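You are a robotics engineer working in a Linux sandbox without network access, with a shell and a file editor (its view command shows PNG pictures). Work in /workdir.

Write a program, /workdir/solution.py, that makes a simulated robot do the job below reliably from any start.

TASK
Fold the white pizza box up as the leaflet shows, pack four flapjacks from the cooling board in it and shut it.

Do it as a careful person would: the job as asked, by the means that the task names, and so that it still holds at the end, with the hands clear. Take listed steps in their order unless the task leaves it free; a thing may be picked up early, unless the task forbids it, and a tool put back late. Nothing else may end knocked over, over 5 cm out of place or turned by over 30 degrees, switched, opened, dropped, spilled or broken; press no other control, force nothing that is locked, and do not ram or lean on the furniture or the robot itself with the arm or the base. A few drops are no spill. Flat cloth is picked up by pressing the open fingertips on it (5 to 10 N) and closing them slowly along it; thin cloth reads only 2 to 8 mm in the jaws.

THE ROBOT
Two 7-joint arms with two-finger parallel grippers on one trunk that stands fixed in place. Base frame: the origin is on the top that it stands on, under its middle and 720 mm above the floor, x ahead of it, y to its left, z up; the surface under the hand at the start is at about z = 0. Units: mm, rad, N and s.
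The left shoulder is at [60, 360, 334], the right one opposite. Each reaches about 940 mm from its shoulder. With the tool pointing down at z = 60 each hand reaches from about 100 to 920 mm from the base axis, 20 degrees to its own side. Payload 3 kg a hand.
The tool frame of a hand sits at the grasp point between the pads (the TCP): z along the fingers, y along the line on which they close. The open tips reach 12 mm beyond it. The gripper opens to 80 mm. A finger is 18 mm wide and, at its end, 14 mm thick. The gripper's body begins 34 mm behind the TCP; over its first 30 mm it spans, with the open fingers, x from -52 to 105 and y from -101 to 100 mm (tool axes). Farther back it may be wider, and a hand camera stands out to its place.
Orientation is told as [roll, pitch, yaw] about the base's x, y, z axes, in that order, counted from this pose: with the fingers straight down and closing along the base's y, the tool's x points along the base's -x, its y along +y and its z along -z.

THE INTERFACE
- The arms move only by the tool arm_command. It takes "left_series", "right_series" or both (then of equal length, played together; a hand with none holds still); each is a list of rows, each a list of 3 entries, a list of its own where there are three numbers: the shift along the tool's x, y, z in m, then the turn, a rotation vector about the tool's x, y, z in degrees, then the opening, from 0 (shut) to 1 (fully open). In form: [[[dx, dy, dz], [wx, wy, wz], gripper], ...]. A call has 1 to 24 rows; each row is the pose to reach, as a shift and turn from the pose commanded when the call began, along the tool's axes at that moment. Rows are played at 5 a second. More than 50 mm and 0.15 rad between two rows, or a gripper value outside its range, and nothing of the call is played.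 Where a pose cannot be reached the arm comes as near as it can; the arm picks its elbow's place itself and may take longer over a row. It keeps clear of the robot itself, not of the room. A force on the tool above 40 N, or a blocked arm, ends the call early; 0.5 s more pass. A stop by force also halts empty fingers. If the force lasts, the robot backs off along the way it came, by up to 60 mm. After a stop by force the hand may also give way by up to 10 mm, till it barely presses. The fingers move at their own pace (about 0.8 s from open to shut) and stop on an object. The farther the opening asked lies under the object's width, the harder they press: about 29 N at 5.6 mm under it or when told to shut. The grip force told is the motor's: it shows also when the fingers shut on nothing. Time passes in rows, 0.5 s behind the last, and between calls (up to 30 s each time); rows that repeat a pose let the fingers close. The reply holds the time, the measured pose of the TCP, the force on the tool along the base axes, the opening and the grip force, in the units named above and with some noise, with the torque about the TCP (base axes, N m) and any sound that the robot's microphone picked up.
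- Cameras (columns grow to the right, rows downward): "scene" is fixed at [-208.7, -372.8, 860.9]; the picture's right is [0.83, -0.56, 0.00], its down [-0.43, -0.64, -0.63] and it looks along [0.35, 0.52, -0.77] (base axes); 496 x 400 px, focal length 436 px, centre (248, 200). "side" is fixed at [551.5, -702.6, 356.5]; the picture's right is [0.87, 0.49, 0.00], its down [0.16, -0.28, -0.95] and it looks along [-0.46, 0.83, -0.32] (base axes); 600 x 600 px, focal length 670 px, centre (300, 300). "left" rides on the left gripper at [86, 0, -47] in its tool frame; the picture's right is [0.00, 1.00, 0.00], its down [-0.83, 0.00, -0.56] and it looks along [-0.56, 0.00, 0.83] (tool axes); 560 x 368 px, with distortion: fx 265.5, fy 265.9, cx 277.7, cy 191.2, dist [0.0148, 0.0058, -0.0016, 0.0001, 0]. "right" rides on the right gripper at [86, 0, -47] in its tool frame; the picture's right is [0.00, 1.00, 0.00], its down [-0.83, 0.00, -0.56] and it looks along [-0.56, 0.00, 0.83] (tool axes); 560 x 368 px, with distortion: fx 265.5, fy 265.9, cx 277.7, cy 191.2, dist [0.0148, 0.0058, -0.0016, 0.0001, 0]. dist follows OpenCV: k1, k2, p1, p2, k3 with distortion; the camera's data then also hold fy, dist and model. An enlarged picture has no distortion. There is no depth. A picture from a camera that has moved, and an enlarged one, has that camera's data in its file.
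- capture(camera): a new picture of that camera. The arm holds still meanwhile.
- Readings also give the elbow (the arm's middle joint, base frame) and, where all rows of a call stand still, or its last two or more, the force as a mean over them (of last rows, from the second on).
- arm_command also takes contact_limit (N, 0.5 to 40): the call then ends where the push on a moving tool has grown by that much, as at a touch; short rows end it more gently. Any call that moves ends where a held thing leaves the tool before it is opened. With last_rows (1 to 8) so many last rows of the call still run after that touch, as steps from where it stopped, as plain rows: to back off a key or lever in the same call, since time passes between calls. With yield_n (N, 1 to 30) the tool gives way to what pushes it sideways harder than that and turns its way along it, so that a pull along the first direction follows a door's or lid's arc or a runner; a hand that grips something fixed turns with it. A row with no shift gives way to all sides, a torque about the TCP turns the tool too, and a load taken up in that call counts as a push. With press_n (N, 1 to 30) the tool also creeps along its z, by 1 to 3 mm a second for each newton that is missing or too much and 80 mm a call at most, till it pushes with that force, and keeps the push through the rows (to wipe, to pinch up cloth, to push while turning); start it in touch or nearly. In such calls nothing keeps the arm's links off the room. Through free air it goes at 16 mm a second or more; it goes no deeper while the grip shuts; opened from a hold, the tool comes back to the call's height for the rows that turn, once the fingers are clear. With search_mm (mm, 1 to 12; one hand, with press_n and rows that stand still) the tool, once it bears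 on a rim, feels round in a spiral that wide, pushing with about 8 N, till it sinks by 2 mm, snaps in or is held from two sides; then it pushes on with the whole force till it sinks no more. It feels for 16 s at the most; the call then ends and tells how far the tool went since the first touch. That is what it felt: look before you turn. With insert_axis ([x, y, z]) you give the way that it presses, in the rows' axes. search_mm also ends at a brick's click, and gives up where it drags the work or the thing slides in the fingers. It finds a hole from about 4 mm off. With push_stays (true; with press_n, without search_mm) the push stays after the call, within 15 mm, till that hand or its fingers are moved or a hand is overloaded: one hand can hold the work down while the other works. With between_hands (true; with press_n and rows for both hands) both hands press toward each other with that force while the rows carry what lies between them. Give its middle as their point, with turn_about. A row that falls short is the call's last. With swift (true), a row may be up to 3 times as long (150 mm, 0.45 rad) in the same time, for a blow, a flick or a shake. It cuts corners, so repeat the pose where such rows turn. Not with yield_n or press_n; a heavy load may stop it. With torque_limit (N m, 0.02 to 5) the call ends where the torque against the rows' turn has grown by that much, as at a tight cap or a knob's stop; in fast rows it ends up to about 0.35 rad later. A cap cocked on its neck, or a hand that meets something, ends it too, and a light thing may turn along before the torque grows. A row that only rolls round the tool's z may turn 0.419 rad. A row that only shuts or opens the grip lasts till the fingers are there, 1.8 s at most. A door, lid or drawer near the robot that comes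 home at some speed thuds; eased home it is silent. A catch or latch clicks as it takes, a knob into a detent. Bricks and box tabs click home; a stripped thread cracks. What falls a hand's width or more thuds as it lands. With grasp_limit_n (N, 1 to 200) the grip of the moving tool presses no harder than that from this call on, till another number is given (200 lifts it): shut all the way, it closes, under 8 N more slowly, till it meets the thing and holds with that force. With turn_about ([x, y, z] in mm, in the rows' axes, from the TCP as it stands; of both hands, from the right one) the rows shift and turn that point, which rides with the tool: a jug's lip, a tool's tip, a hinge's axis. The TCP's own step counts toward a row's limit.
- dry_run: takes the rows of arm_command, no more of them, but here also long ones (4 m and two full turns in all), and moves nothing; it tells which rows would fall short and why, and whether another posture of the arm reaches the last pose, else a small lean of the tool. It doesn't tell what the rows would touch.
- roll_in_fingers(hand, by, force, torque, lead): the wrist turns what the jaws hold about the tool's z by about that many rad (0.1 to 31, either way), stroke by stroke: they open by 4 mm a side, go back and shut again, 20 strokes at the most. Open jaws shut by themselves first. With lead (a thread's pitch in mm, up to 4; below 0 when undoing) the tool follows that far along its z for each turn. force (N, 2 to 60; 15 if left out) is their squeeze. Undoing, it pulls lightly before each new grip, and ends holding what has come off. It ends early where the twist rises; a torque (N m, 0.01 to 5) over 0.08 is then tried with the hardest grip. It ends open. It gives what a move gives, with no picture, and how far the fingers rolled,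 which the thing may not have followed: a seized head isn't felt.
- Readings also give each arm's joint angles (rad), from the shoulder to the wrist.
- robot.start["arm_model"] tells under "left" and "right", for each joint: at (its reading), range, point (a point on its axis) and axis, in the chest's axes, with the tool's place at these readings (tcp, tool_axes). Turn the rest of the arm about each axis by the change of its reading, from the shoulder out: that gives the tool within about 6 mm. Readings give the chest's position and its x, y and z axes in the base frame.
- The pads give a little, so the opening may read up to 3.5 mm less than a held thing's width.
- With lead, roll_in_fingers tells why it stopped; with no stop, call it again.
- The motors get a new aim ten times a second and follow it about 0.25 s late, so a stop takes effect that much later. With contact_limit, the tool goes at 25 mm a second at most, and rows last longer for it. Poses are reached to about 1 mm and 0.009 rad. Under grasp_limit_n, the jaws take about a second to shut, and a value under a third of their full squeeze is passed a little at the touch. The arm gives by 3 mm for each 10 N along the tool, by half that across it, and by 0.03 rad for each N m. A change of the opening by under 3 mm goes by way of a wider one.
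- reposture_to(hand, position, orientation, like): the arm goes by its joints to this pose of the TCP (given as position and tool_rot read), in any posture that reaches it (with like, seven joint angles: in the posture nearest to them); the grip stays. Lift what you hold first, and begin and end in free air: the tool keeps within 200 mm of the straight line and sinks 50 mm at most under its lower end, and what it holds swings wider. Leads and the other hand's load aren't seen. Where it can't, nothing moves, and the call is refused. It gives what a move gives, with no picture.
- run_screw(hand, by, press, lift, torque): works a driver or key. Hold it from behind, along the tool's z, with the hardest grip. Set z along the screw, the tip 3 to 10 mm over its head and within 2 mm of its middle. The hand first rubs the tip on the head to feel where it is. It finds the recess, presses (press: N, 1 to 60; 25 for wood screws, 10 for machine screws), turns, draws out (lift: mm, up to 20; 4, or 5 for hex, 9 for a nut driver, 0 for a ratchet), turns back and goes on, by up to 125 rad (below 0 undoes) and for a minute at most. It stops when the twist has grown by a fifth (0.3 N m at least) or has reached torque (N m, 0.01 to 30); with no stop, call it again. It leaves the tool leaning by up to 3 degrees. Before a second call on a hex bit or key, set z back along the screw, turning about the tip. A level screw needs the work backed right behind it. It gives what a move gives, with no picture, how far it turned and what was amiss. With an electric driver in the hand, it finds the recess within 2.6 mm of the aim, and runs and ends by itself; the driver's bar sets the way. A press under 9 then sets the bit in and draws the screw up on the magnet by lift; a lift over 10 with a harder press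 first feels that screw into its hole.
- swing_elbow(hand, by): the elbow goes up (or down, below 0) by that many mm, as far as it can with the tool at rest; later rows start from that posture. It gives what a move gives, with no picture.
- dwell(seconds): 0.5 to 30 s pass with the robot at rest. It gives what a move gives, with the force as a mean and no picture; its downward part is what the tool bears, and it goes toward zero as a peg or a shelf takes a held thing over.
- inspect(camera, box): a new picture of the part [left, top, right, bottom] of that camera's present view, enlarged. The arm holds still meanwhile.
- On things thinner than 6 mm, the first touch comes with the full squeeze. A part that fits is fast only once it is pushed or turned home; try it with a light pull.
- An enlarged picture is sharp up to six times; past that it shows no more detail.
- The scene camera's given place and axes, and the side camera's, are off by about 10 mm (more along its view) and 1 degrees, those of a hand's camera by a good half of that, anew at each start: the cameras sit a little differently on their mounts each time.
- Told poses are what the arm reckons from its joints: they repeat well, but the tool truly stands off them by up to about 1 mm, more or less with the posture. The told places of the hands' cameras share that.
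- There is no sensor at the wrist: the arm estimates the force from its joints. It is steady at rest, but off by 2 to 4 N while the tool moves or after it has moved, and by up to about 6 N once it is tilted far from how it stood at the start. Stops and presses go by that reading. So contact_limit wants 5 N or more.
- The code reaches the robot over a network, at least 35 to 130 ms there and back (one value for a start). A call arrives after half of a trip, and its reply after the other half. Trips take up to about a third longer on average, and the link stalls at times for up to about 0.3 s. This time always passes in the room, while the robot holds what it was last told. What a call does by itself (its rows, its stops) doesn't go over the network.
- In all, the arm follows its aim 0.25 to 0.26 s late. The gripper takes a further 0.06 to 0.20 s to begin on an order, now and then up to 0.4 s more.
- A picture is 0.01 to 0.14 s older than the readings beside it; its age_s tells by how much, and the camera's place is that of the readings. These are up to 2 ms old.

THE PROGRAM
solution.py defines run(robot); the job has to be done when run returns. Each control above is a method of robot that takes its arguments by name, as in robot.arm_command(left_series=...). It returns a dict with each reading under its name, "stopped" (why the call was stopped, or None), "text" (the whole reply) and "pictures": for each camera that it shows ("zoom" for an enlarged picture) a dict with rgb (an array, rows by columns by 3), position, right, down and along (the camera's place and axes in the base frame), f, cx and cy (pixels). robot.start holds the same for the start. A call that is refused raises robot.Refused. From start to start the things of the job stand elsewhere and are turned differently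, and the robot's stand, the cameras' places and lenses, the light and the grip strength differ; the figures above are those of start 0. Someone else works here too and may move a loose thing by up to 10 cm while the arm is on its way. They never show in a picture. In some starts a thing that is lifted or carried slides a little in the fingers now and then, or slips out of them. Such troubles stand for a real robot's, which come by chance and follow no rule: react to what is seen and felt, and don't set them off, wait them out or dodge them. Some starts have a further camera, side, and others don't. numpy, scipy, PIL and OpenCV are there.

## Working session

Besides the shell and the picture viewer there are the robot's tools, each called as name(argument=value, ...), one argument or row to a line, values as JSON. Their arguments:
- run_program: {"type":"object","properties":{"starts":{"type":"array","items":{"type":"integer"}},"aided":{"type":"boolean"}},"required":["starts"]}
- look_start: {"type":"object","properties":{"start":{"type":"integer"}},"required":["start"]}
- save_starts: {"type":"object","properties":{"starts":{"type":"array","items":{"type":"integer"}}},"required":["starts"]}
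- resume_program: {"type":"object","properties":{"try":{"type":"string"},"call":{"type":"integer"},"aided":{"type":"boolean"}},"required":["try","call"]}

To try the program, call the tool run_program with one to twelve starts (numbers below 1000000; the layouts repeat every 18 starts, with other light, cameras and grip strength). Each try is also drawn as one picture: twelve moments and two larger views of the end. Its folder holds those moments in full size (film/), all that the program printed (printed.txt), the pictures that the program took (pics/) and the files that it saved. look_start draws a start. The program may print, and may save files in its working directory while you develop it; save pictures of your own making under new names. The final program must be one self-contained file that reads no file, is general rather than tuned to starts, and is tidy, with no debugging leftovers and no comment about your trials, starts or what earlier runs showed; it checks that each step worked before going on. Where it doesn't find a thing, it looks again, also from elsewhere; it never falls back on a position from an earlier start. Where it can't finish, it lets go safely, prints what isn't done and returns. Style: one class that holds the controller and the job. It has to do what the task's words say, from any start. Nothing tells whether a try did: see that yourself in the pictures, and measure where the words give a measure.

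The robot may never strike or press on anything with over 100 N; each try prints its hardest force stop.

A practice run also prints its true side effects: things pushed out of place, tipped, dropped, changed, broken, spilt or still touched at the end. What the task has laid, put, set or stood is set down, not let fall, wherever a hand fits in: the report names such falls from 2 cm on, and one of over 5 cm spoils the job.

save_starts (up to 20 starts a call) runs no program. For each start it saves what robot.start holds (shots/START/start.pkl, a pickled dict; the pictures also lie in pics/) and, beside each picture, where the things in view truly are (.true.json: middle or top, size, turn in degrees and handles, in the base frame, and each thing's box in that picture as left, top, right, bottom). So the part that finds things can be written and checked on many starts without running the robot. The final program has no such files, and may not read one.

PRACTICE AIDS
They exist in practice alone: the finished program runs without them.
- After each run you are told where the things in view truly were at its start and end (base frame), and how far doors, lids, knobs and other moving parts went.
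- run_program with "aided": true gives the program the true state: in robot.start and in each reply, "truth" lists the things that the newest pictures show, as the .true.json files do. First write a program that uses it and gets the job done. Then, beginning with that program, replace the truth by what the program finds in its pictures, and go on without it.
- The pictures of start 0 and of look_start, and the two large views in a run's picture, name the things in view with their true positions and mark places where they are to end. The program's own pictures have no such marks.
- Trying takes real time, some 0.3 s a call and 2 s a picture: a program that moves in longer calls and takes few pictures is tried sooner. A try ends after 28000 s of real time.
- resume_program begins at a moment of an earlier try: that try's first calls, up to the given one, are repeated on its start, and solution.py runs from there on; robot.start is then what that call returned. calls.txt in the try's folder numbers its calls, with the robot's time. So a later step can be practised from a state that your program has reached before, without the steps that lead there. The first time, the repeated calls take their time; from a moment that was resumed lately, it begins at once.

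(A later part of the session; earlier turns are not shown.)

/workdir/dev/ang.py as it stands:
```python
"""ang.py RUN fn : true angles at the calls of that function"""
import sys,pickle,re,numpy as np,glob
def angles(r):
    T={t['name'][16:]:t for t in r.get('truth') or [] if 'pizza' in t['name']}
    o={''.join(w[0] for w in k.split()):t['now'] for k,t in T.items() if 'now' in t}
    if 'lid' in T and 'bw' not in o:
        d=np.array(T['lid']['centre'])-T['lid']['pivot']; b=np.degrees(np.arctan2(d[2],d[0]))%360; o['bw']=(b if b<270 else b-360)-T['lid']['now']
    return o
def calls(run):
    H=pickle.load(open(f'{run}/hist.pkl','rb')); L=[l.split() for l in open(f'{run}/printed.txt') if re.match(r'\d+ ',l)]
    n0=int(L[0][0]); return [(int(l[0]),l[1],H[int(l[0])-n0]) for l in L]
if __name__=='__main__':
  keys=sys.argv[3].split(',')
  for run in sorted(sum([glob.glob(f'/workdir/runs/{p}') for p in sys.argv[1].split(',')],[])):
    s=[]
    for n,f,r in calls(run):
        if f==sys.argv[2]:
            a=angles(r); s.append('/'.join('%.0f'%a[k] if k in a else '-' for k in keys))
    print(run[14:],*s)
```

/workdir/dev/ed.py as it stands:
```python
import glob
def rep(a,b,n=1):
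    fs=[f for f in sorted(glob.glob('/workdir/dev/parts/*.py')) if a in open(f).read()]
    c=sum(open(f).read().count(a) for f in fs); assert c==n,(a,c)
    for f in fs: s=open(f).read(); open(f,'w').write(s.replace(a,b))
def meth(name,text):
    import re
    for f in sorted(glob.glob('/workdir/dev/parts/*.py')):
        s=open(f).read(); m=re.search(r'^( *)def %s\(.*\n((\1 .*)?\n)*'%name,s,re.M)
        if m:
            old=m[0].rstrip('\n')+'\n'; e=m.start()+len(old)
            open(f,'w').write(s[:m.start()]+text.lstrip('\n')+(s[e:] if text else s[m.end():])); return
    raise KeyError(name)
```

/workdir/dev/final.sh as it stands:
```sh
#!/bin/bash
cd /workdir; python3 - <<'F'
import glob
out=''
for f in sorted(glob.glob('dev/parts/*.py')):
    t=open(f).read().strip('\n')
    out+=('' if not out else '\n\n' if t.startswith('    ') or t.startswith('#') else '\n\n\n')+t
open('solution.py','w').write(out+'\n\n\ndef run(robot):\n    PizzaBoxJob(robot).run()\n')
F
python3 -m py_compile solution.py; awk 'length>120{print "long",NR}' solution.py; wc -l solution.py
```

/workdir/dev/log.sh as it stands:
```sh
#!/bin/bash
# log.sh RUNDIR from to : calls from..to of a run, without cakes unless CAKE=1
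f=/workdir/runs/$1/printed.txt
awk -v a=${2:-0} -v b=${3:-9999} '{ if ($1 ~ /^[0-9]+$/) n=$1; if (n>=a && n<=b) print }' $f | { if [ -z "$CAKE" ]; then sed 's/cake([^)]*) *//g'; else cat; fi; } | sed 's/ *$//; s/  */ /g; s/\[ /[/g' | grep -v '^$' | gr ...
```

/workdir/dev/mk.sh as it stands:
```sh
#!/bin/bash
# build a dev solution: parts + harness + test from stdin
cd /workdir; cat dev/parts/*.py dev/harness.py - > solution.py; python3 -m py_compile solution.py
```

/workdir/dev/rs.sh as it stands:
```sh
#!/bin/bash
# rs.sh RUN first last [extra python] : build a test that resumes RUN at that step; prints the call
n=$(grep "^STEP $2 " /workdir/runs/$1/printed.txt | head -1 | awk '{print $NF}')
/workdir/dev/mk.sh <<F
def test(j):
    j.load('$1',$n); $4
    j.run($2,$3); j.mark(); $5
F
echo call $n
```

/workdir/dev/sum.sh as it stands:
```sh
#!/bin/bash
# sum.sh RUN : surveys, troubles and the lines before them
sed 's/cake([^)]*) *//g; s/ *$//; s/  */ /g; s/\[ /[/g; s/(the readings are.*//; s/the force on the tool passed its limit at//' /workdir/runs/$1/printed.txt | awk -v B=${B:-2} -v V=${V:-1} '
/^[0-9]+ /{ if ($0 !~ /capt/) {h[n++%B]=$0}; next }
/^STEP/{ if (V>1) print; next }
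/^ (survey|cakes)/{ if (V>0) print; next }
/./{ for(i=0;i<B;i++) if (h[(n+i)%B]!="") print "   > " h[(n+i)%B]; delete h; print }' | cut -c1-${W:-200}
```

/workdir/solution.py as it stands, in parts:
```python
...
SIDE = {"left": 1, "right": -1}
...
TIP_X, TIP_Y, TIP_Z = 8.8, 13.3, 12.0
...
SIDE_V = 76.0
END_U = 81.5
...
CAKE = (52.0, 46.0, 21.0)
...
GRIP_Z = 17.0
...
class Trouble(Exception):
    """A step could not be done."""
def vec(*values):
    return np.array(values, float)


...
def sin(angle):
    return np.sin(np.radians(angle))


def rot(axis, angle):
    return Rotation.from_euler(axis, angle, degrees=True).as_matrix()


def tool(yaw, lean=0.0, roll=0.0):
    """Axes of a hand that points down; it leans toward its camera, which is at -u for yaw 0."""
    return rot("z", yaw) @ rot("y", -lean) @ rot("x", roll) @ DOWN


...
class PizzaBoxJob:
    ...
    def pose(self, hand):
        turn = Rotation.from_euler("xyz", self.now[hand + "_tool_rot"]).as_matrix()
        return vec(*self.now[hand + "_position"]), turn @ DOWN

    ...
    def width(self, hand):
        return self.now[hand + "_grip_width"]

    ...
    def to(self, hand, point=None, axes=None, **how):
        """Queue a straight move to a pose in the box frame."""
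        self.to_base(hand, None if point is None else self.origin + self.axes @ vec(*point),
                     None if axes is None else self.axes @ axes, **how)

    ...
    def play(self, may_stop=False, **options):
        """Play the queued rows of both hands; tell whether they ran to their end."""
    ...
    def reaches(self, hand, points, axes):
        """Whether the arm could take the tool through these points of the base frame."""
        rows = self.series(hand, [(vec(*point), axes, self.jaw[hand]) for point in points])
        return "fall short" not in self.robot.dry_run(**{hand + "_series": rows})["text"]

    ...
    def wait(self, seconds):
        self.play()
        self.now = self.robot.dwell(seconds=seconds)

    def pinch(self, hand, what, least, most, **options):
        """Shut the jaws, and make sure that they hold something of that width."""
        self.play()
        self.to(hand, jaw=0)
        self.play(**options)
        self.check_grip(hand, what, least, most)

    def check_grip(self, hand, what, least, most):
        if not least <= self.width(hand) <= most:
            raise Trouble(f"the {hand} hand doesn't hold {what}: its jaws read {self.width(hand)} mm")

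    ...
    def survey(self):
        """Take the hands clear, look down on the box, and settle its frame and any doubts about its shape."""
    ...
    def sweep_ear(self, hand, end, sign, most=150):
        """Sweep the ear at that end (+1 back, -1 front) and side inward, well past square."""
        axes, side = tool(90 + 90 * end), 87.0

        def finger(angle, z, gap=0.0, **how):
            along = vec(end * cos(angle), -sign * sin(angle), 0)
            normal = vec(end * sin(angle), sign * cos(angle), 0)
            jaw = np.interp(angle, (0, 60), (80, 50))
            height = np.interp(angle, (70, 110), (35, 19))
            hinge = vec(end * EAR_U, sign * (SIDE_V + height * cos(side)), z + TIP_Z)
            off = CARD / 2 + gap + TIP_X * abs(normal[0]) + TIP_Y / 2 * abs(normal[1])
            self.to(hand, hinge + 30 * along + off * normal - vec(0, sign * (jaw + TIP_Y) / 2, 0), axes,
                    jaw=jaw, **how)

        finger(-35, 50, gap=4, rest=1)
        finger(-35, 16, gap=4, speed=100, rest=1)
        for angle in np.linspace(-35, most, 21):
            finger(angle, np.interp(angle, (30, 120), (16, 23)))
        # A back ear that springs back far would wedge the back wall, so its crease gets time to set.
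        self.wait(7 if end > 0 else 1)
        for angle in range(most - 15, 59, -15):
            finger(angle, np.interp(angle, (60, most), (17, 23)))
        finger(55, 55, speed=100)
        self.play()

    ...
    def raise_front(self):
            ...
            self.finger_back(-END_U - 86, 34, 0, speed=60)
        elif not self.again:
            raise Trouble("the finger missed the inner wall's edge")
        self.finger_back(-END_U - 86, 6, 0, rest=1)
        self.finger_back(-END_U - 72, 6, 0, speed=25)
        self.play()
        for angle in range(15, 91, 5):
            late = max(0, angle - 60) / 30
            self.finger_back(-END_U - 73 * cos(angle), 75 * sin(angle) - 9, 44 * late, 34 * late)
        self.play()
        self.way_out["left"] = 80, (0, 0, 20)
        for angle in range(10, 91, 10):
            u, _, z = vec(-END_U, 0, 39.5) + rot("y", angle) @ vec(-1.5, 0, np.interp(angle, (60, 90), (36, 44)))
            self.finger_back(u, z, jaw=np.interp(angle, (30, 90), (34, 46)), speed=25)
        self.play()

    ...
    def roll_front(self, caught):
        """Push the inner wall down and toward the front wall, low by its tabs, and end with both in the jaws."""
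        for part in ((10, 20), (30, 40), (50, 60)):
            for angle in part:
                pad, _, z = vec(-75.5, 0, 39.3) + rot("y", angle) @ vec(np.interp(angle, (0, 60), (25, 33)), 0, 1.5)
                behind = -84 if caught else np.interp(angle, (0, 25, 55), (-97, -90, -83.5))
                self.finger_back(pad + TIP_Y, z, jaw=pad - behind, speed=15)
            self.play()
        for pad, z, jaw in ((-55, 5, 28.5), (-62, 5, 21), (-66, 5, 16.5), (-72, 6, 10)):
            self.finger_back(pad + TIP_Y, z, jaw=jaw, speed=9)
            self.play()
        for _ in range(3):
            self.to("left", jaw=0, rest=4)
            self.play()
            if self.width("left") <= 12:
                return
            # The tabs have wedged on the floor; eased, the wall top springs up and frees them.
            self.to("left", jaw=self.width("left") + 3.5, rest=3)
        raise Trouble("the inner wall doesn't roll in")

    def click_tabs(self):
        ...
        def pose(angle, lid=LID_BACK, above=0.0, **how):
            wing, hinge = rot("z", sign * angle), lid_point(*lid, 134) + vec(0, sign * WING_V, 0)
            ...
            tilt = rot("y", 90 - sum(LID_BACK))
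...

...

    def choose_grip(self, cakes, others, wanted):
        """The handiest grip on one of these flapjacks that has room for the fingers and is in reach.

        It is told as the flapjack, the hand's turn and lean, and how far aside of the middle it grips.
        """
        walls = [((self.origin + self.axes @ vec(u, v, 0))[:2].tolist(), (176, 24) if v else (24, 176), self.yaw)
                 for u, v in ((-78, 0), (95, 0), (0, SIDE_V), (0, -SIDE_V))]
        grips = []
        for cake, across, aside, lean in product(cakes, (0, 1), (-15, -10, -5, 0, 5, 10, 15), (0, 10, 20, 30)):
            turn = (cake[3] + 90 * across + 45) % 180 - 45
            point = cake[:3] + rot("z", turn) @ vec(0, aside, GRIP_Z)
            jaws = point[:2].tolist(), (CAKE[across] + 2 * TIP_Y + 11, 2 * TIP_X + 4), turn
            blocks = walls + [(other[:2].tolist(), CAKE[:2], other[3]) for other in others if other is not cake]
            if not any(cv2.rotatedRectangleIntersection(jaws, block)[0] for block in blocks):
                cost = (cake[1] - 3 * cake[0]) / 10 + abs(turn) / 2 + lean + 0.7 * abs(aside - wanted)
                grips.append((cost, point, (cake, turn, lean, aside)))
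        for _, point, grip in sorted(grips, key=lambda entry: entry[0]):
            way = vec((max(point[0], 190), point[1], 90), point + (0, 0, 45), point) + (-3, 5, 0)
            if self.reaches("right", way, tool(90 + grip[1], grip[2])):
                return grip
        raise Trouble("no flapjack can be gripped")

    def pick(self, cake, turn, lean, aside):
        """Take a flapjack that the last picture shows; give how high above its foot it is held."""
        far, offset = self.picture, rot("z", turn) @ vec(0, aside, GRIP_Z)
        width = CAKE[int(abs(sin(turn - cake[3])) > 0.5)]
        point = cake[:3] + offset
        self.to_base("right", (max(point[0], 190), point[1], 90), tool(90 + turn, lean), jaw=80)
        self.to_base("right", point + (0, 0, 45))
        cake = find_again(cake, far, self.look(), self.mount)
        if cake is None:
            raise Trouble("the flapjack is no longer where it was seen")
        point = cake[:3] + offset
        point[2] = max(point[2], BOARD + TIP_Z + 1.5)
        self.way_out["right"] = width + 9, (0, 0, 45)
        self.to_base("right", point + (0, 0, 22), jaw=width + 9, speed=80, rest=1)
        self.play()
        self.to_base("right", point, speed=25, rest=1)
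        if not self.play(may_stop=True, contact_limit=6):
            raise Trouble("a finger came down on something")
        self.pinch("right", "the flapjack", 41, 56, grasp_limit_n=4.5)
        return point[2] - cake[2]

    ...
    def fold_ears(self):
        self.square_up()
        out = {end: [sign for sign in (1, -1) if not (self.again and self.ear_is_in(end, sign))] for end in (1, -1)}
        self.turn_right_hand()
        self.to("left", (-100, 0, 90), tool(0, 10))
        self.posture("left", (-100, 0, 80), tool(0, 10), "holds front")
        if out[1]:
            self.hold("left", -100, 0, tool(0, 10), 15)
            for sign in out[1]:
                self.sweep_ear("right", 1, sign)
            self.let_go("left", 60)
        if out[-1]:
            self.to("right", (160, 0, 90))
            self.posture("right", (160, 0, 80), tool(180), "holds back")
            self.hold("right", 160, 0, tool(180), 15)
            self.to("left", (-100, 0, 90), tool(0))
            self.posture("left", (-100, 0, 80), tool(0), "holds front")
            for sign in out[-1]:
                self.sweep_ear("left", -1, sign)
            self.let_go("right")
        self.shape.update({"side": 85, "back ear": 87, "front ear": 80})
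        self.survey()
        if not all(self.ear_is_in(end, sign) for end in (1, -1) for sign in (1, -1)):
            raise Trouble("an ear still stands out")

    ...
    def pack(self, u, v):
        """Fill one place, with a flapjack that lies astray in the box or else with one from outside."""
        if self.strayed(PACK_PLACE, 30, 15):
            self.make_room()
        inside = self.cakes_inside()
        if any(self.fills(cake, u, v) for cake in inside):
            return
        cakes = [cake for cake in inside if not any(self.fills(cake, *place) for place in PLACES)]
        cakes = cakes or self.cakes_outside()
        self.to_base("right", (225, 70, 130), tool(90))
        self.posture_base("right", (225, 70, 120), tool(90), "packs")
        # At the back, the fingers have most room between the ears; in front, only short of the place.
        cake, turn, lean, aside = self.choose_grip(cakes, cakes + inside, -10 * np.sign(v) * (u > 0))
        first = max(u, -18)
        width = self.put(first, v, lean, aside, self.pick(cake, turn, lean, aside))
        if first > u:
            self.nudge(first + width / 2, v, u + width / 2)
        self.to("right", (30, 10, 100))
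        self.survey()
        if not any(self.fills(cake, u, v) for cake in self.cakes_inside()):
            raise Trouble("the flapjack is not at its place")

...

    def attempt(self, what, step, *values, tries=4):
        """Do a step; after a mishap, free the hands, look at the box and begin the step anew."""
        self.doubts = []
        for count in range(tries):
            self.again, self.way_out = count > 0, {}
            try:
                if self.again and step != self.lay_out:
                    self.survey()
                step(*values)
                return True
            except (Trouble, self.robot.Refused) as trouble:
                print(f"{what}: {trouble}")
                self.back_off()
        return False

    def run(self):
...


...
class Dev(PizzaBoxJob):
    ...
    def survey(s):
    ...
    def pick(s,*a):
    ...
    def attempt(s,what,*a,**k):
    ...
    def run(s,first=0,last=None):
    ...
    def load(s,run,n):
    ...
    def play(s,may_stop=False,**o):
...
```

```bash
cd /workdir/dev; W=130 ./log.sh 094_start46 137 144 ; echo; python3 ang.py '094_*,092_*' raise_front fw,wt,iw | cut -d' ' -f1,5-8 | cut -c10-; grep -h "raise_front" ../runs/094_start4[4589]/printed.txt | awk 'NR%7==3||NR%7==4||NR%7==5' | sed 's/  */ /g' | cut -c17-75
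```

```text
137 fold_front repo t295 L[-180.5 -0.1 60. ] F[-1 1 0] w0.0
138 raise_front t297 L[-178.7 0.1 12.7] F[0 1 0] w0.0
139 raise_front t299 L[-172.9 0.4 12.7] F[-11 1 1] w0.0
140 raise_front t303 L[-150. 0.1 50.3] F[-9 4 6] w0.0 BOX(324,-111,1 y0 t0) iw=16 wt=49
141 raise_front t305 L[-168.5 0.6 18.3] F[-6 2 1] w0.0 iw=3 wt=22
142 raise_front t309 L[-111.6 42.5 79.4] F[-4 -2 2] w33.4 fw=47 iw=13 rfe=81 rs=84 wt=66
143 raise_front t314 L[-73.7 43.9 53.7] F[-1 1 0] w45.6 fw=20 iw=2 rfe=80 wt=30
144 roll_front t315 L[-70.4 44.2 43.4] F[-1 1 1] w42.6

21 -0/46/18 -0/21/5 65/42/12 91/72/17
23 -0/22/1 67/43/8 91/73/15
31 -0/23/4 59/54/13 91/72/18
32 -0/45/19 -0/20/6 61/46/16 89/73/20
33 -0/22/3 65/45/11 91/72/18
35 -0/22/3 60/51/12 91/73/15
36 -0/49/15 -0/23/2 60/51/11 91/74/15
37 -0/22/3 62/48/12 91/71/17
38 -0/23/1 64/47/9 91/74/14
39 -0/50/15 -0/23/0 66/45/8 91/75/14
40 -0/48/15 -0/23/1 67/43/7 91/71/18
41 -0/46/16 -0/21/4 64/43/11 91/70/18
42 -0/22/4 64/45/12 91/70/19
43 -0/23/3 59/52/12 91/74/14
44 -0/21/6 65/42/14 91/73/18
45 -0/23/2 56/55/12 91/76/14
46 -0/22/3 47/66/13 20/30/2 15/30/2
47 0/0/0 0/0/0 -0/0/-0 -0/50/15
48 -0/22/0 67/44/8 91/75/14
49 -0/49/16 -0/23/3 59/51/12 91/72/17
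50 -0/46/17 -0/21/4 58/51/14 91/76/15
51 -0/50/15 -0/23/3 64/47/11 91/73/16
52 -0/48/17 -0/22/4 61/49/13 90/76/16
53 -0/49/17 -0/23/5 62/48/13 91/73/17
t254 L[-151.9 0.4 50.3] F[-8 5 8] w0.0 BOX(323,-113,1 y1 t0
t256 L[-169.5 -0.1 19.3] F[-7 0 2] w0.0 iw=6 wt=21 
t260 L[-112.2 42.9 80.1] F[-2 -3 4] w33.3 fw=65 iw=14 lfe=8
t249 L[-168.6 0.1 19. ] F[-7 0 3] w0.0 iw=2 wt=23 
t253 L[-111.8 41.9 79.7] F[-4 -4 3] w33.6 fw=56 iw=12 rfe=8
t257 L[-73.7 43.8 54.9] F[-2 1 4] w45.4 fw=91 iw=14 lfe=99 
t257 L[-111.5 43.2 79.4] F[ 0 -1 2] w34.2 fw=67 iw=8 lfe=85
t262 L[-74.6 44.1 54.7] F[-3 2 5] w45.4 fw=91 iw=14 lfe=100
t250 L[-179.4 0. 13.3] F[0 0 1] w0.0 
t263 L[-111.8 43.5 79.5] F[-3 -3 2] w33.5 fw=59 iw=12 lfe=8
t267 L[-74.1 43.5 54.9] F[-5 0 6] w45.1 fw=91 iw=17 lfe=99 
```

```bash
cd /workdir/dev; cat > /tmp/e.py <<'E'
from ed import *
rep('''        # A back ear that springs back far would wedge the back wall, so its crease gets time to set.
        self.wait(7 if end > 0 else 1)''','''        # An ear that springs back far wedges the wall that comes up behind it, so its crease gets time to set.
        self.wait(7 if end > 0 else 3.5)''')
rep('"front ear": 80}','"front ear": 84}')
rep('75 * sin(angle) - 9, 44 * late','min(75 * sin(angle) - 9, 60), 44 * late')
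rep('''            u, _, z = vec(-END_U, 0, 39.5) + rot("y", angle) @ vec(-1.5, 0, np.interp(angle, (60, 90), (36, 44)))
''','''            arm = np.interp(angle, (10, 60, 90), (21, 35, 44))
            u, _, z = vec(-END_U, 0, 39.5) + rot("y", angle) @ vec(-1.5, 0, arm)
''')
rep('''            if self.width("left") <= 12:
                return
            # The tabs have wedged on the floor; eased, the wall top springs up and frees them.
            self.to("left", jaw=self.width("left") + 3.5, rest=3)
        raise Trouble("the inner wall doesn't roll in")
''','''            if self.width("left") <= 12:
                break
            # The tabs have wedged on the floor; eased, the wall top springs up and frees them.
            self.to("left", jaw=self.width("left") + 3.5, rest=3)
        self.check_grip("left", "the rolled wall", 7, 12)
''')
meth('choose_grip','''    def choose_grip(self, cakes, others, wanted):
        """The handiest grip on one of these flapjacks that has room for the fingers and is in reach.

        It is told as the flapjack, the hand's turn and lean, how far aside of the middle it grips, and the opening.
        """
        walls = [((self.origin + self.axes @ vec(u, v, 0))[:2].tolist(), (176, 24) if v else (24, 176), self.yaw)
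                 for u, v in ((-78, 0), (95, 0), (0, SIDE_V), (0, -SIDE_V))]
        grips = []
        for cake, across, aside, lean in product(cakes, (0, 1), (-15, -10, -5, 0, 5, 10, 15), (0, 10, 20, 30)):
            turn = (cake[3] + 90 * across + 45) % 180 - 45
            point = cake[:3] + rot("z", turn) @ vec(0, aside, GRIP_Z)
            blocks = walls + [(other[:2].tolist(), CAKE[:2], other[3]) for other in others if other is not cake]
            for jaw in (74, 67, CAKE[0] + 9, CAKE[across] + 9):
                fingers = point[:2].tolist(), (jaw + 2 * TIP_Y + 2, 2 * TIP_X + 4), turn
                if not any(cv2.rotatedRectangleIntersection(fingers, block)[0] for block in blocks):
                    cost = (cake[1] - 3 * cake[0]) / 10 + abs(turn) / 2 + lean + 0.7 * abs(aside - wanted) - jaw
                    grips.append((cost, point, (cake, turn, lean, aside, jaw)))
                    break
        for _, point, grip in sorted(grips, key=lambda entry: entry[0]):
            way = vec((max(point[0], 190), point[1], 90), point + (0, 0, 45), point) + (-3, 5, 0)
            if self.reaches("right", way, tool(90 + grip[1], grip[2])):
                return grip
        raise Trouble("no flapjack can be gripped")
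''')
rep('def pick(self, cake, turn, lean, aside):','def pick(self, cake, turn, lean, aside, jaw):')
rep('''        width = CAKE[int(abs(sin(turn - cake[3])) > 0.5)]
''','')
rep('self.way_out["right"] = width + 9, (0, 0, 45)','self.way_out["right"] = min(jaw, CAKE[0] + 9), (0, 0, 45)')
rep('jaw=width + 9, speed=80','jaw=jaw, speed=80')
rep('''        self.pinch("right", "the flapjack", 41, 56, grasp_limit_n=4.5)
''','''        for opening in np.linspace(jaw, min(jaw, CAKE[0] + 7), 4):
            self.to("right", jaw=opening)
        self.play(grasp_limit_n=4.5)
        self.pinch("right", "the flapjack", 41, 56, grasp_limit_n=4.5)
''')
rep('''        cake, turn, lean, aside = self.choose_grip(''','''        cake, turn, lean, aside, jaw = self.choose_grip(''')
rep('self.pick(cake, turn, lean, aside))','self.pick(cake, turn, lean, aside, jaw))')
rep('''    def attempt(self, what, step, *values, tries=4):''','''    def attempt(self, what, step, *values):''')
rep('for count in range(tries):\n            self.again','for count in range(7 if step == self.pack else 4):\n            self.again')
E
PYTHONPATH=. python3 /tmp/e.py; ./final.sh; grep back_off ../runs/094_start45/printed.txt | head -4 | cut -c1-30; ./mk.sh <<'E'
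def test(j):
    st=j.robot.start
    if st['clock']<400:
        j.load('094_start46',N46); j.run(3,5)
    else:
        j.load('094_start45',N45); j.robot.n=213; j.now=st
        j.aim={h:j.pose(h) for h in SIDE}; j.jaw={'left':24,'right':61}
        j.survey(); j.run(11,13)
E
a=$(grep "^STEP 3 " ../runs/094_start46/printed.txt | awk '{print $NF}'); b=$(grep "^STEP 11 " ../runs/094_start45/printed.txt | awk '{print $NF}'); sed -i "s/N46/$a/; s/N45/$b/" ../solution.py; echo $a $b
```

```text
1406 solution.py
210 back_off  t474 R[-43.5 121
211 back_off  t475 L[159.5 723
212 back_off  t477 R[-43.8 121
213 back_off  t478 L[159.6 723
93 197
```

resume_program(
  try="094_start46",
  call=93,
  aided=true,
)

```text
start 46: the program ran to its end; ended at 524 s after 170 calls; force stops 2, the hardest at 40 N; side effects: none; picture: runs/095_start46/film.png
truly, at the start (base frame, mm): white pizza box middle [159.0, -128.0, 2.0], turned -92.0 degrees; flapjack middle [98.0, 134.0, 19.0], turned -87.0 degrees; white pizza box inside top [160.0, -128.0, 3.0], turned -92.0 degrees; flapjack middle [202.0, 134.0, 19.0], turned -83.0 degrees; flapjack middle [202.0, 226.0, 19.0], turned -91.0 degrees; flapjack middle [98.0, 226.0, 19.0], turned -84.0 degrees; leaflet middle [459.0, 318.0, 133.0], turned -96.0 degrees; white pizza box lid flap middle [446.0, -136.0, 2.0], turned to 0.0 degrees (shut 90.0, open 0.0); light switch middle [739.0, 550.0, 430.0], turned to 8.0 degrees (shut -8.0, open 8.0); white pizza box left lid wing middle [360.0, -47.0, 2.0], turned to 0.0 degrees (shut 90.0, open 0.0); white pizza box lid middle [355.0, -133.0, 2.0], turned to 0.0 degrees (shut 90.0, open 0.0)
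truly, at the end (base frame, mm): white pizza box middle [319.0, -109.0, 2.0], turned -90.0 degrees; flapjack middle [98.0, 134.0, 19.0], turned -87.0 degrees; white pizza box inside top [321.0, -109.0, 3.0], turned -90.0 degrees; flapjack middle [202.0, 134.0, 19.0], turned -83.0 degrees; flapjack middle [202.0, 226.0, 19.0], turned -91.0 degrees; flapjack middle [98.0, 226.0, 19.0], turned -84.0 degrees; white pizza box left front ear middle [239.0, -56.0, 21.0], turned to 86.0 degrees (shut 90.0, open 0.0); white pizza box right back ear middle [399.0, -165.0, 22.0], turned to 86.1 degrees (shut 90.0, open 0.0); white pizza box front wall middle [218.0, -109.0, 4.0], turned to 6.4 degrees (shut 90.0, open 0.0); white pizza box back wall middle [420.0, -109.0, 2.0], turned to -0.1 degrees (shut 90.0, open 0.0); white pizza box wall top middle [197.0, -109.0, 8.0], turned to 27.9 degrees (shut 90.0, open 0.0); white pizza box left back ear middle [397.0, -54.0, 21.0], turned to 90.5 degrees (shut 90.0, open 0.0); white pizza box inner wall middle [178.0, -109.0, 20.0], turned to 1.0 degrees (shut 90.0, open 0.0); white pizza box left side middle [319.0, -32.0, 21.0], turned to 89.5 degrees (shut 90.0, open 0.0); white pizza box right side middle [319.0, -187.0, 21.0], turned to 86.2 degrees (shut 90.0, open 0.0); white pizza box right front ear middle [238.0, -164.0, 22.0], turned to 83.7 degrees (shut 90.0, open 0.0)
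truly, parts that move: white pizza box lid flap turns from 90 (shut) to 0 (open) degrees: 0 at the start, 0 to 0 on the way, 0 at the end; light switch turns from -8 (shut) to 8 (open) degrees: 8 at the start, 8 to 8 on the way, 8 at the end; white pizza box left lid wing turns from 90 (shut) to 0 (open) degrees: 0 at the start, 0 to 0.1 on the way, 0.1 at the end; white pizza box lid turns from 90 (shut) to 0 (open) degrees: 0 at the start, -0.3 to 0.3 on the way, -0.1 at the end; white pizza box left back ear turns from 90 (shut) to 0 (open) degrees: 0 at the start, -43.8 to 153.9 on the way, 90.5 at the end; white pizza box back wall turns from 90 (shut) to 0 (open) degrees: -0 at the start, -0.6 to 0.6 on the way, -0.1 at the end; white pizza box right lid wing turns from 90 (shut) to 0 (open) degrees: 0 at the start, 0 to 0.2 on the way, 0.1 at the end; white pizza box right back ear turns from 90 (shut) to 0 (open) degrees: 0 at the start, -48 to 147.1 on the way, 86.1 at the end
```

resume_program(
  try="094_start45",
  call=213,
  aided=true,
)

```text
start 45: the program ran to its end; ended at 538 s after 44 calls; force stops 0; side effects: none; picture: runs/096_start45/film.png
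truly, at the start (base frame, mm): white pizza box middle [188.0, -117.0, 2.0], turned -91.0 degrees; flapjack middle [98.0, 226.0, 19.0], turned -84.0 degrees; white pizza box inside top [190.0, -117.0, 3.0], turned -91.0 degrees; flapjack middle [202.0, 226.0, 19.0], turned -91.0 degrees; flapjack middle [202.0, 134.0, 19.0], turned -83.0 degrees; flapjack middle [98.0, 134.0, 19.0], turned -87.0 degrees; leaflet middle [460.0, 299.0, 133.0], turned -95.0 degrees; light switch middle [739.0, 550.0, 430.0], turned to 8.0 degrees (shut -8.0, open 8.0); white pizza box left lid wing middle [389.0, -34.0, 2.0], turned to 0.0 degrees (shut 90.0, open 0.0); white pizza box lid flap middle [475.0, -122.0, 2.0], turned to 0.0 degrees (shut 90.0, open 0.0); white pizza box lid middle [384.0, -120.0, 2.0], turned to 0.0 degrees (shut 90.0, open 0.0); white pizza box left back ear middle [290.0, -23.0, 2.0], turned to 0.0 degrees (shut 90.0, open 0.0); white pizza box right lid wing middle [385.0, -207.0, 2.0], turned to 0.0 degrees (shut 90.0, open 0.0); white pizza box back wall middle [289.0, -118.0, 2.0], turned to -0.0 degrees (shut 90.0, open 0.0); white pizza box right back ear middle [286.0, -214.0, 2.0], turned to 0.0 degrees (shut 90.0, open 0.0); white pizza box left side middle [190.0, -21.0, 2.0], turned to 0.0 degrees (shut 90.0, open 0.0)
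truly, at the end (base frame, mm): white pizza box middle [343.0, -104.0, 2.0], turned -90.0 degrees; flapjack middle [306.0, -135.0, 14.0], turned -90.0 degrees; white pizza box inside top [345.0, -104.0, 3.0], turned -90.0 degrees; flapjack middle [306.0, -85.0, 14.0], turned -80.0 degrees; flapjack middle [379.0, -136.0, 14.0], turned -90.0 degrees; flapjack middle [98.0, 226.0, 19.0], turned -84.0 degrees; white pizza box wall top middle [264.0, -105.0, 40.0], turned to 84.8 degrees (shut 90.0, open 0.0); white pizza box left side middle [343.0, -27.0, 21.0], turned to 88.7 degrees (shut 90.0, open 0.0); white pizza box left back ear middle [421.0, -49.0, 21.0], turned to 89.5 degrees (shut 90.0, open 0.0); white pizza box inner wall middle [268.0, -105.0, 21.0], turned to 94.1 degrees (shut 90.0, open 0.0); white pizza box left front ear middle [264.0, -51.0, 21.0], turned to 89.5 degrees (shut 90.0, open 0.0); white pizza box front wall middle [261.0, -105.0, 21.0], turned to 89.2 degrees (shut 90.0, open 0.0); white pizza box left lid wing middle [510.0, -24.0, 81.0], turned to 56.3 degrees (shut 90.0, open 0.0); white pizza box right side middle [343.0, -181.0, 21.0], turned to 89.8 degrees (shut 90.0, open 0.0); white pizza box lid middle [516.0, -104.0, 71.0], turned to 8.5 degrees (shut 90.0, open 0.0); white pizza box right back ear middle [422.0, -159.0, 20.0], turned to 87.0 degrees (shut 90.0, open 0.0)
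truly, parts that move: light switch turns from -8 (shut) to 8 (open) degrees: 8 at the start, 8 to 8 on the way, 8 at the end; white pizza box left lid wing turns from 90 (shut) to 0 (open) degrees: 0 at the start, -0.2 to 96.7 on the way, 56.3 at the end; white pizza box lid flap turns from 90 (shut) to 0 (open) degrees: 0 at the start, -4.3 to 105.2 on the way, 57.6 at the end; white pizza box lid turns from 90 (shut) to 0 (open) degrees: 0 at the start, -0.5 to 24.4 on the way, 8.5 at the end; white pizza box left back ear turns from 90 (shut) to 0 (open) degrees: 0 at the start, -31.8 to 152.9 on the way, 89.5 at the end; white pizza box right lid wing turns from 90 (shut) to 0 (open) degrees: 0 at the start, -0.4 to 95.4 on the way, 55.4 at the end; white pizza box back wall turns from 90 (shut) to 0 (open) degrees: -0 at the start, -0.6 to 45 on the way, 31.5 at the end; white pizza box right back ear turns from 90 (shut) to 0 (open) degrees: 0 at the start, -44.6 to 147.6 on the way, 87 at the end
```

```bash
cd /workdir/dev; python3 ang.py '095_*' raise_front fw,wt,iw,lfe,rfe; python3 ang.py '095_*' roll_front fw,wt,iw,lfe,rfe; V=0 ./sum.sh 095_start46; CAKE=1 W=120 ./log.sh 096_start45 213 260 | grep "pick\|cakes \|pack fl"
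```

```text
095_start46 -0/0/0/86/84 -0/0/0/86/84 -0/0/0/86/84 -0/48/16/86/84 -0/22/3/86/84 14/38/2/86/84 14/38/2/86/84 7/28/1/86/84 7/28/1/86/84 -0/42/3/86/84 6/42/4/86/84 10/38/2/86/84 10/38/2/86/84 7/28/1/86/84 7/28/1/86/84 -0/42/3/86/84 5/42/3/86/84 10/38/2/86/84 10/38/2/86/84 6/28/1/86/84 -0/42/3/86/84 16/52/5/86/84 11/40/4/86/84 10/38/2/86/84 10/38/2/86/84
095_start46 14/38/2/86/84 14/38/2/86/84 14/38/2/86/84 5/38/2/86/84 5/38/2/86/84 6/38/2/86/84 8/38/2/86/84 10/38/2/90/84 10/38/2/86/84 10/38/2/86/84 10/38/2/86/84 5/38/2/86/84 6/38/2/86/84 5/38/2/86/84 7/38/2/86/84 7/38/2/90/84 10/38/2/86/84 10/38/2/86/84 10/38/2/86/84 6/38/2/86/84 6/38/2/86/84 6/38/2/86/84 6/38/2/86/84 6/38/2/90/84 10/38/2/86/84 10/38/2/86/84 10/38/2/86/84 7/38/2/86/84 6/38/2/86/84 6/38/2/86/84 6/38/2/86/84 6/38/2/90/84
   > 151 roll_front t330 L[-76.8 44.4 18. ] F[0 1 -2] w10.3 fw=8
   > 152 roll_front t332 L[-75.6 44.2 18.2] F[3 0 -2] w2.7 fw=10 lfe=90
roll the front wall and click its tabs: the left hand doesn't hold the rolled wall: its jaws read 2.7 mm
   > 183 roll_front t385 L[-77.1 43.8 17.4] F[1 0 0] w10.3
   > 184 roll_front t387 L[-76.2 43.9 17.6] F[2 1 0] w2.7 lfe=90
roll the front wall and click its tabs: the left hand doesn't hold the rolled wall: its jaws read 2.7 mm
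   > 215 roll_front t440 L[-76.9 43.4 18.6] F[-1 2 -1] w9.9
   > 216 roll_front t442 L[-76.5 43.4 18.6] F[0 2 -1] w2.7 lfe=90
roll the front wall and click its tabs: the left hand doesn't hold the rolled wall: its jaws read 2.7 mm
   > 257 roll_front t516 L[-75.9 44.2 17.8] F[0 2 0] w10.3
   > 258 roll_front t517 L[-75.7 44.2 17.8] F[1 2 0] w2.7 lfe=90
roll the front wall and click its tabs: the left hand doesn't hold the rolled wall: its jaws read 2.7 mm
   > 262 back_off t523 R[56.7 -11.1 54.5] F[0 -1 -2] w63.5 BOX(321,-109,2 y0 t0)
   > 263 back_off t524 L[-76.2 44.7 37.1] F[-1 2 -2] w80.2 BOX(319,-109,2 y0 t0) fw=6 wt=28
Not done: roll the front wall and click its tabs
STEP 11 pack flapjack 2 after call 216
 cakes in [-38.8 -31.4 0.1]
 cakes [97.4 134.8 8. 3.3] [97.4 227. 8. 6.9] [210.3 61.1 8. 87.4]
222 pick t485 R[-131.7 165.6 69.9] F[1 2 3] w80.0
224 pick t487 R[-130.7 166.7 43.6] F[0 0 0] w74.0
225 pick t488 R[-130.5 166.6 20.8] F[0 0 2] w74.0
226 pick t490 R[-130.5 166.6 20.8] F[0 0 2] w59.4
227 pick t492 R[-130.5 166.6 21.7] F[0 0 3] w50.8 cake(-131,158,11 y-1 t0)
 cakes grip [210.3 61.1 8. 87.4] [-2.6 0. 0. 74. 21.4]
 cakes in [-36.9 18.5 9.5] [-38.8 -32.2 1.4]
STEP 12 pack flapjack 3 after call 237
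 cakes in [-36.9 18.5 9.5] [-38.8 -32.2 1.4]
 cakes [97.5 134.8 8. 3.4] [97.4 227.3 8. 6.9]
243 pick t517 R[-245. 249.5 70.1] F[1 -1 -1] w79.2
245 pick t519 R[-245.1 250.6 47.1] F[0 0 2] w74.2
246 pick t520 R[-245. 250.2 25.2] F[1 0 1] w74.2
247 pick t522 R[-245. 250.2 25.2] F[1 0 1] w58.2
248 pick t524 R[-245. 250.2 25.3] F[0 0 2] w50.2
 cakes grip [97.5 134.8 8. 3.4] [3.4 0. 10. 74. 17. ]
 cakes in [35.4 -32.5 0.5] [-39.3 -27.4 1.8] [-36.9 18.5 9.9]
```

```bash
cd /workdir/dev; python3 ang.py '094_*' raise_lid bw,l | cut -d' ' -f7-9 | tr '\n' '|'; echo; ./rs.sh 095_start46 4 4 "j.chunk=2; j.slow=['raise_front']; j.roll_front=lambda c:1/0; j.fold_front()"; tail -2 ../runs/095_start46/calls.txt | cut -c1-100
```

```text
38/12 60/11 84/10|39/12 61/12 85/10|38/12 61/12 84/10|37/12 60/12 83/10|35/12 60/12 82/11|38/12 61/12 84/10|39/12 61/12 85/9|38/12 60/12 84/10|38/12 61/12 84/10|39/12 60/12 85/10|38/12 61/12 85/10|38/12 60/12 83/10|
call 129
262 523.2 s arm_command
263 524.4 s arm_command
```

resume_program(
  try="095_start46",
  call=129,
  aided=true,
)

```text
start 46: the program ran to its end; ended at 337 s after 41 calls; force stops 0; side effects: bake box is still touched; picture: runs/097_start46/film.png
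truly, at the start (base frame, mm): white pizza box middle [159.0, -128.0, 2.0], turned -92.0 degrees; flapjack middle [98.0, 134.0, 19.0], turned -87.0 degrees; white pizza box inside top [160.0, -128.0, 3.0], turned -92.0 degrees; flapjack middle [202.0, 134.0, 19.0], turned -83.0 degrees; flapjack middle [202.0, 226.0, 19.0], turned -91.0 degrees; flapjack middle [98.0, 226.0, 19.0], turned -84.0 degrees; leaflet middle [459.0, 318.0, 133.0], turned -96.0 degrees; white pizza box lid flap middle [446.0, -136.0, 2.0], turned to 0.0 degrees (shut 90.0, open 0.0); light switch middle [739.0, 550.0, 430.0], turned to 8.0 degrees (shut -8.0, open 8.0); white pizza box left lid wing middle [360.0, -47.0, 2.0], turned to 0.0 degrees (shut 90.0, open 0.0); white pizza box lid middle [355.0, -133.0, 2.0], turned to 0.0 degrees (shut 90.0, open 0.0)
truly, at the end (base frame, mm): white pizza box middle [324.0, -110.0, 1.0], turned -90.0 degrees; flapjack middle [98.0, 134.0, 19.0], turned -87.0 degrees; white pizza box inside top [326.0, -110.0, 3.0], turned -90.0 degrees; flapjack middle [202.0, 134.0, 19.0], turned -83.0 degrees; flapjack middle [202.0, 226.0, 19.0], turned -91.0 degrees; flapjack middle [98.0, 226.0, 19.0], turned -84.0 degrees; white pizza box left front ear middle [245.0, -55.0, 23.0], turned to 86.0 degrees (shut 90.0, open 0.0); white pizza box back wall middle [425.0, -110.0, 1.0], turned to 0.3 degrees (shut 90.0, open 0.0); white pizza box right back ear middle [404.0, -166.0, 22.0], turned to 86.2 degrees (shut 90.0, open 0.0); white pizza box front wall middle [224.0, -110.0, 6.0], turned to 14.2 degrees (shut 90.0, open 0.0); white pizza box left back ear middle [402.0, -53.0, 22.0], turned to 90.6 degrees (shut 90.0, open 0.0); white pizza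 box wall top middle [204.0, -110.0, 14.0], turned to 38.6 degrees (shut 90.0, open 0.0); white pizza box inner wall middle [191.0, -110.0, 31.0], turned to 0.0 degrees (shut 90.0, open 0.0); white pizza box right side middle [325.0, -188.0, 21.0], turned to 86.3 degrees (shut 90.0, open 0.0); white pizza box left side middle [324.0, -32.0, 21.0], turned to 84.6 degrees (shut 90.0, open 0.0); white pizza box right front ear middle [244.0, -165.0, 22.0], turned to 83.9 degrees (shut 90.0, open 0.0)
truly, parts that move: white pizza box lid flap turns from 90 (shut) to 0 (open) degrees: 0 at the start, 0 to 0 on the way, 0 at the end; light switch turns from -8 (shut) to 8 (open) degrees: 8 at the start, 8 to 8 on the way, 8 at the end; white pizza box left lid wing turns from 90 (shut) to 0 (open) degrees: 0 at the start, 0 to 0.1 on the way, 0.1 at the end; white pizza box lid turns from 90 (shut) to 0 (open) degrees: 0 at the start, -0.2 to 0.3 on the way, -0.1 at the end; white pizza box left side turns from 90 (shut) to 0 (open) degrees: 89.3 at the start, 84.6 to 89.8 on the way, 84.6 at the end; white pizza box right side turns from 90 (shut) to 0 (open) degrees: 90 at the start, 85.9 to 90 on the way, 86.3 at the end; white pizza box left back ear turns from 90 (shut) to 0 (open) degrees: -22 at the start, -22 to 153.9 on the way, 90.6 at the end; white pizza box left front ear turns from 90 (shut) to 0 (open) degrees: -22.1 at the start, -22.1 to 150.5 on the way, 86 at the end
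```

```bash
cd /workdir/dev; W=110 ./log.sh 097_start46 129 260 | grep raise_front | tail -30 | head -22 | cut -d' ' -f1,4-
```

```text
142 L[-172.1 0.5 21.7] F[-8 1 -1] w0.0 BOX(324,-110,1 y0 t0) fw=4 iw=2 wt=2
143 L[-170.5 0.4 28. ] F[-9 2 -1] w0.0 fw=6 iw=4 wt=5
144 L[-168.1 0.4 34.9] F[-12 3 0] w0.0 fw=7 iw=8 wt=9
145 L[-164.3 0.2 40.8] F[-13 2 1] w0.0 iw=14 wt=15
146 L[-157.2 0.3 45.3] F[-9 3 3] w0.0 fw=-0 wt=37
147 L[-150.7 0.2 49.4] F[-9 5 5] w0.0 wt=48
148 L[-150. 0.2 50.2] F[-9 4 6] w0.0 wt=49
149 L[-149.9 0.2 50.2] F[-9 4 6] w0.0
150 L[-161. 0.5 54. ] F[0 1 -1] w0.0 iw=-0 wt=23
151 L[-181.1 0.3 45.9] F[0 2 0] w0.0
152 L[-180.8 0.1 18. ] F[0 0 -1] w0.0
153 L[-171.8 0.7 18.1] F[0 0 -1] w0.0
154 L[-168.2 0.5 18.1] F[-5 2 0] w0.0
155 L[-164.4 0.5 29.1] F[-3 0 -2] w0.0 fw=3 iw=3 wt=31
156 L[-158.1 0.7 40.2] F[-1 1 -4] w0.0 fw=10 iw=5 wt=35
157 L[-151.2 0.3 51.1] F[-2 0 -3] w0.0 fw=14 iw=6 wt=40
158 L[-141.8 0.1 60.1] F[-2 3 -2] w0.0 fw=22 iw=8 wt=43
159 L[-131.2 0.3 68.3] F[-3 2 -3] w0.0 fw=31 wt=44
160 L[-126.7 13.8 72.9] F[-3 -2 0] w10.6 fw=34 iw=11 wt=54
161 L[-119.8 28.5 73.3] F[-3 -3 0] w22.0 iw=10 wt=71
162 L[-111.4 44.7 71.8] F[-1 0 0] w34.2 fw=14 iw=0 wt=39
163 L[-105.2 44.1 74.2] F[-2 1 -1] w34.2
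```

```bash
cd /workdir/dev; grep -n "f1\|t1\|_f{\|_t{\|hand" kin.py | cut -c1-420 | head -12
```

```text
21:   <geom name="{h}_hand" type="mesh" mesh="hand"/>
25:   <body><joint name="{h}f1" type="slide" axis="0 1 0"/><geom name="{h}_f1" type="mesh" mesh="fing"/><geom name="{h}_t1" type="box" pos="0 0.0067 0.0033" size="0.0088 0.0067 0.0087"/></body>
31:XML=f'''<mujoco><compiler angle="degree"/><default><geom contype="0" conaffinity="0"/></default><asset><mesh name="hand" vertex="{vs(HAND)}"/><mesh name="fing" vertex="{vs(FING)}"/></asset><worldbody>
```

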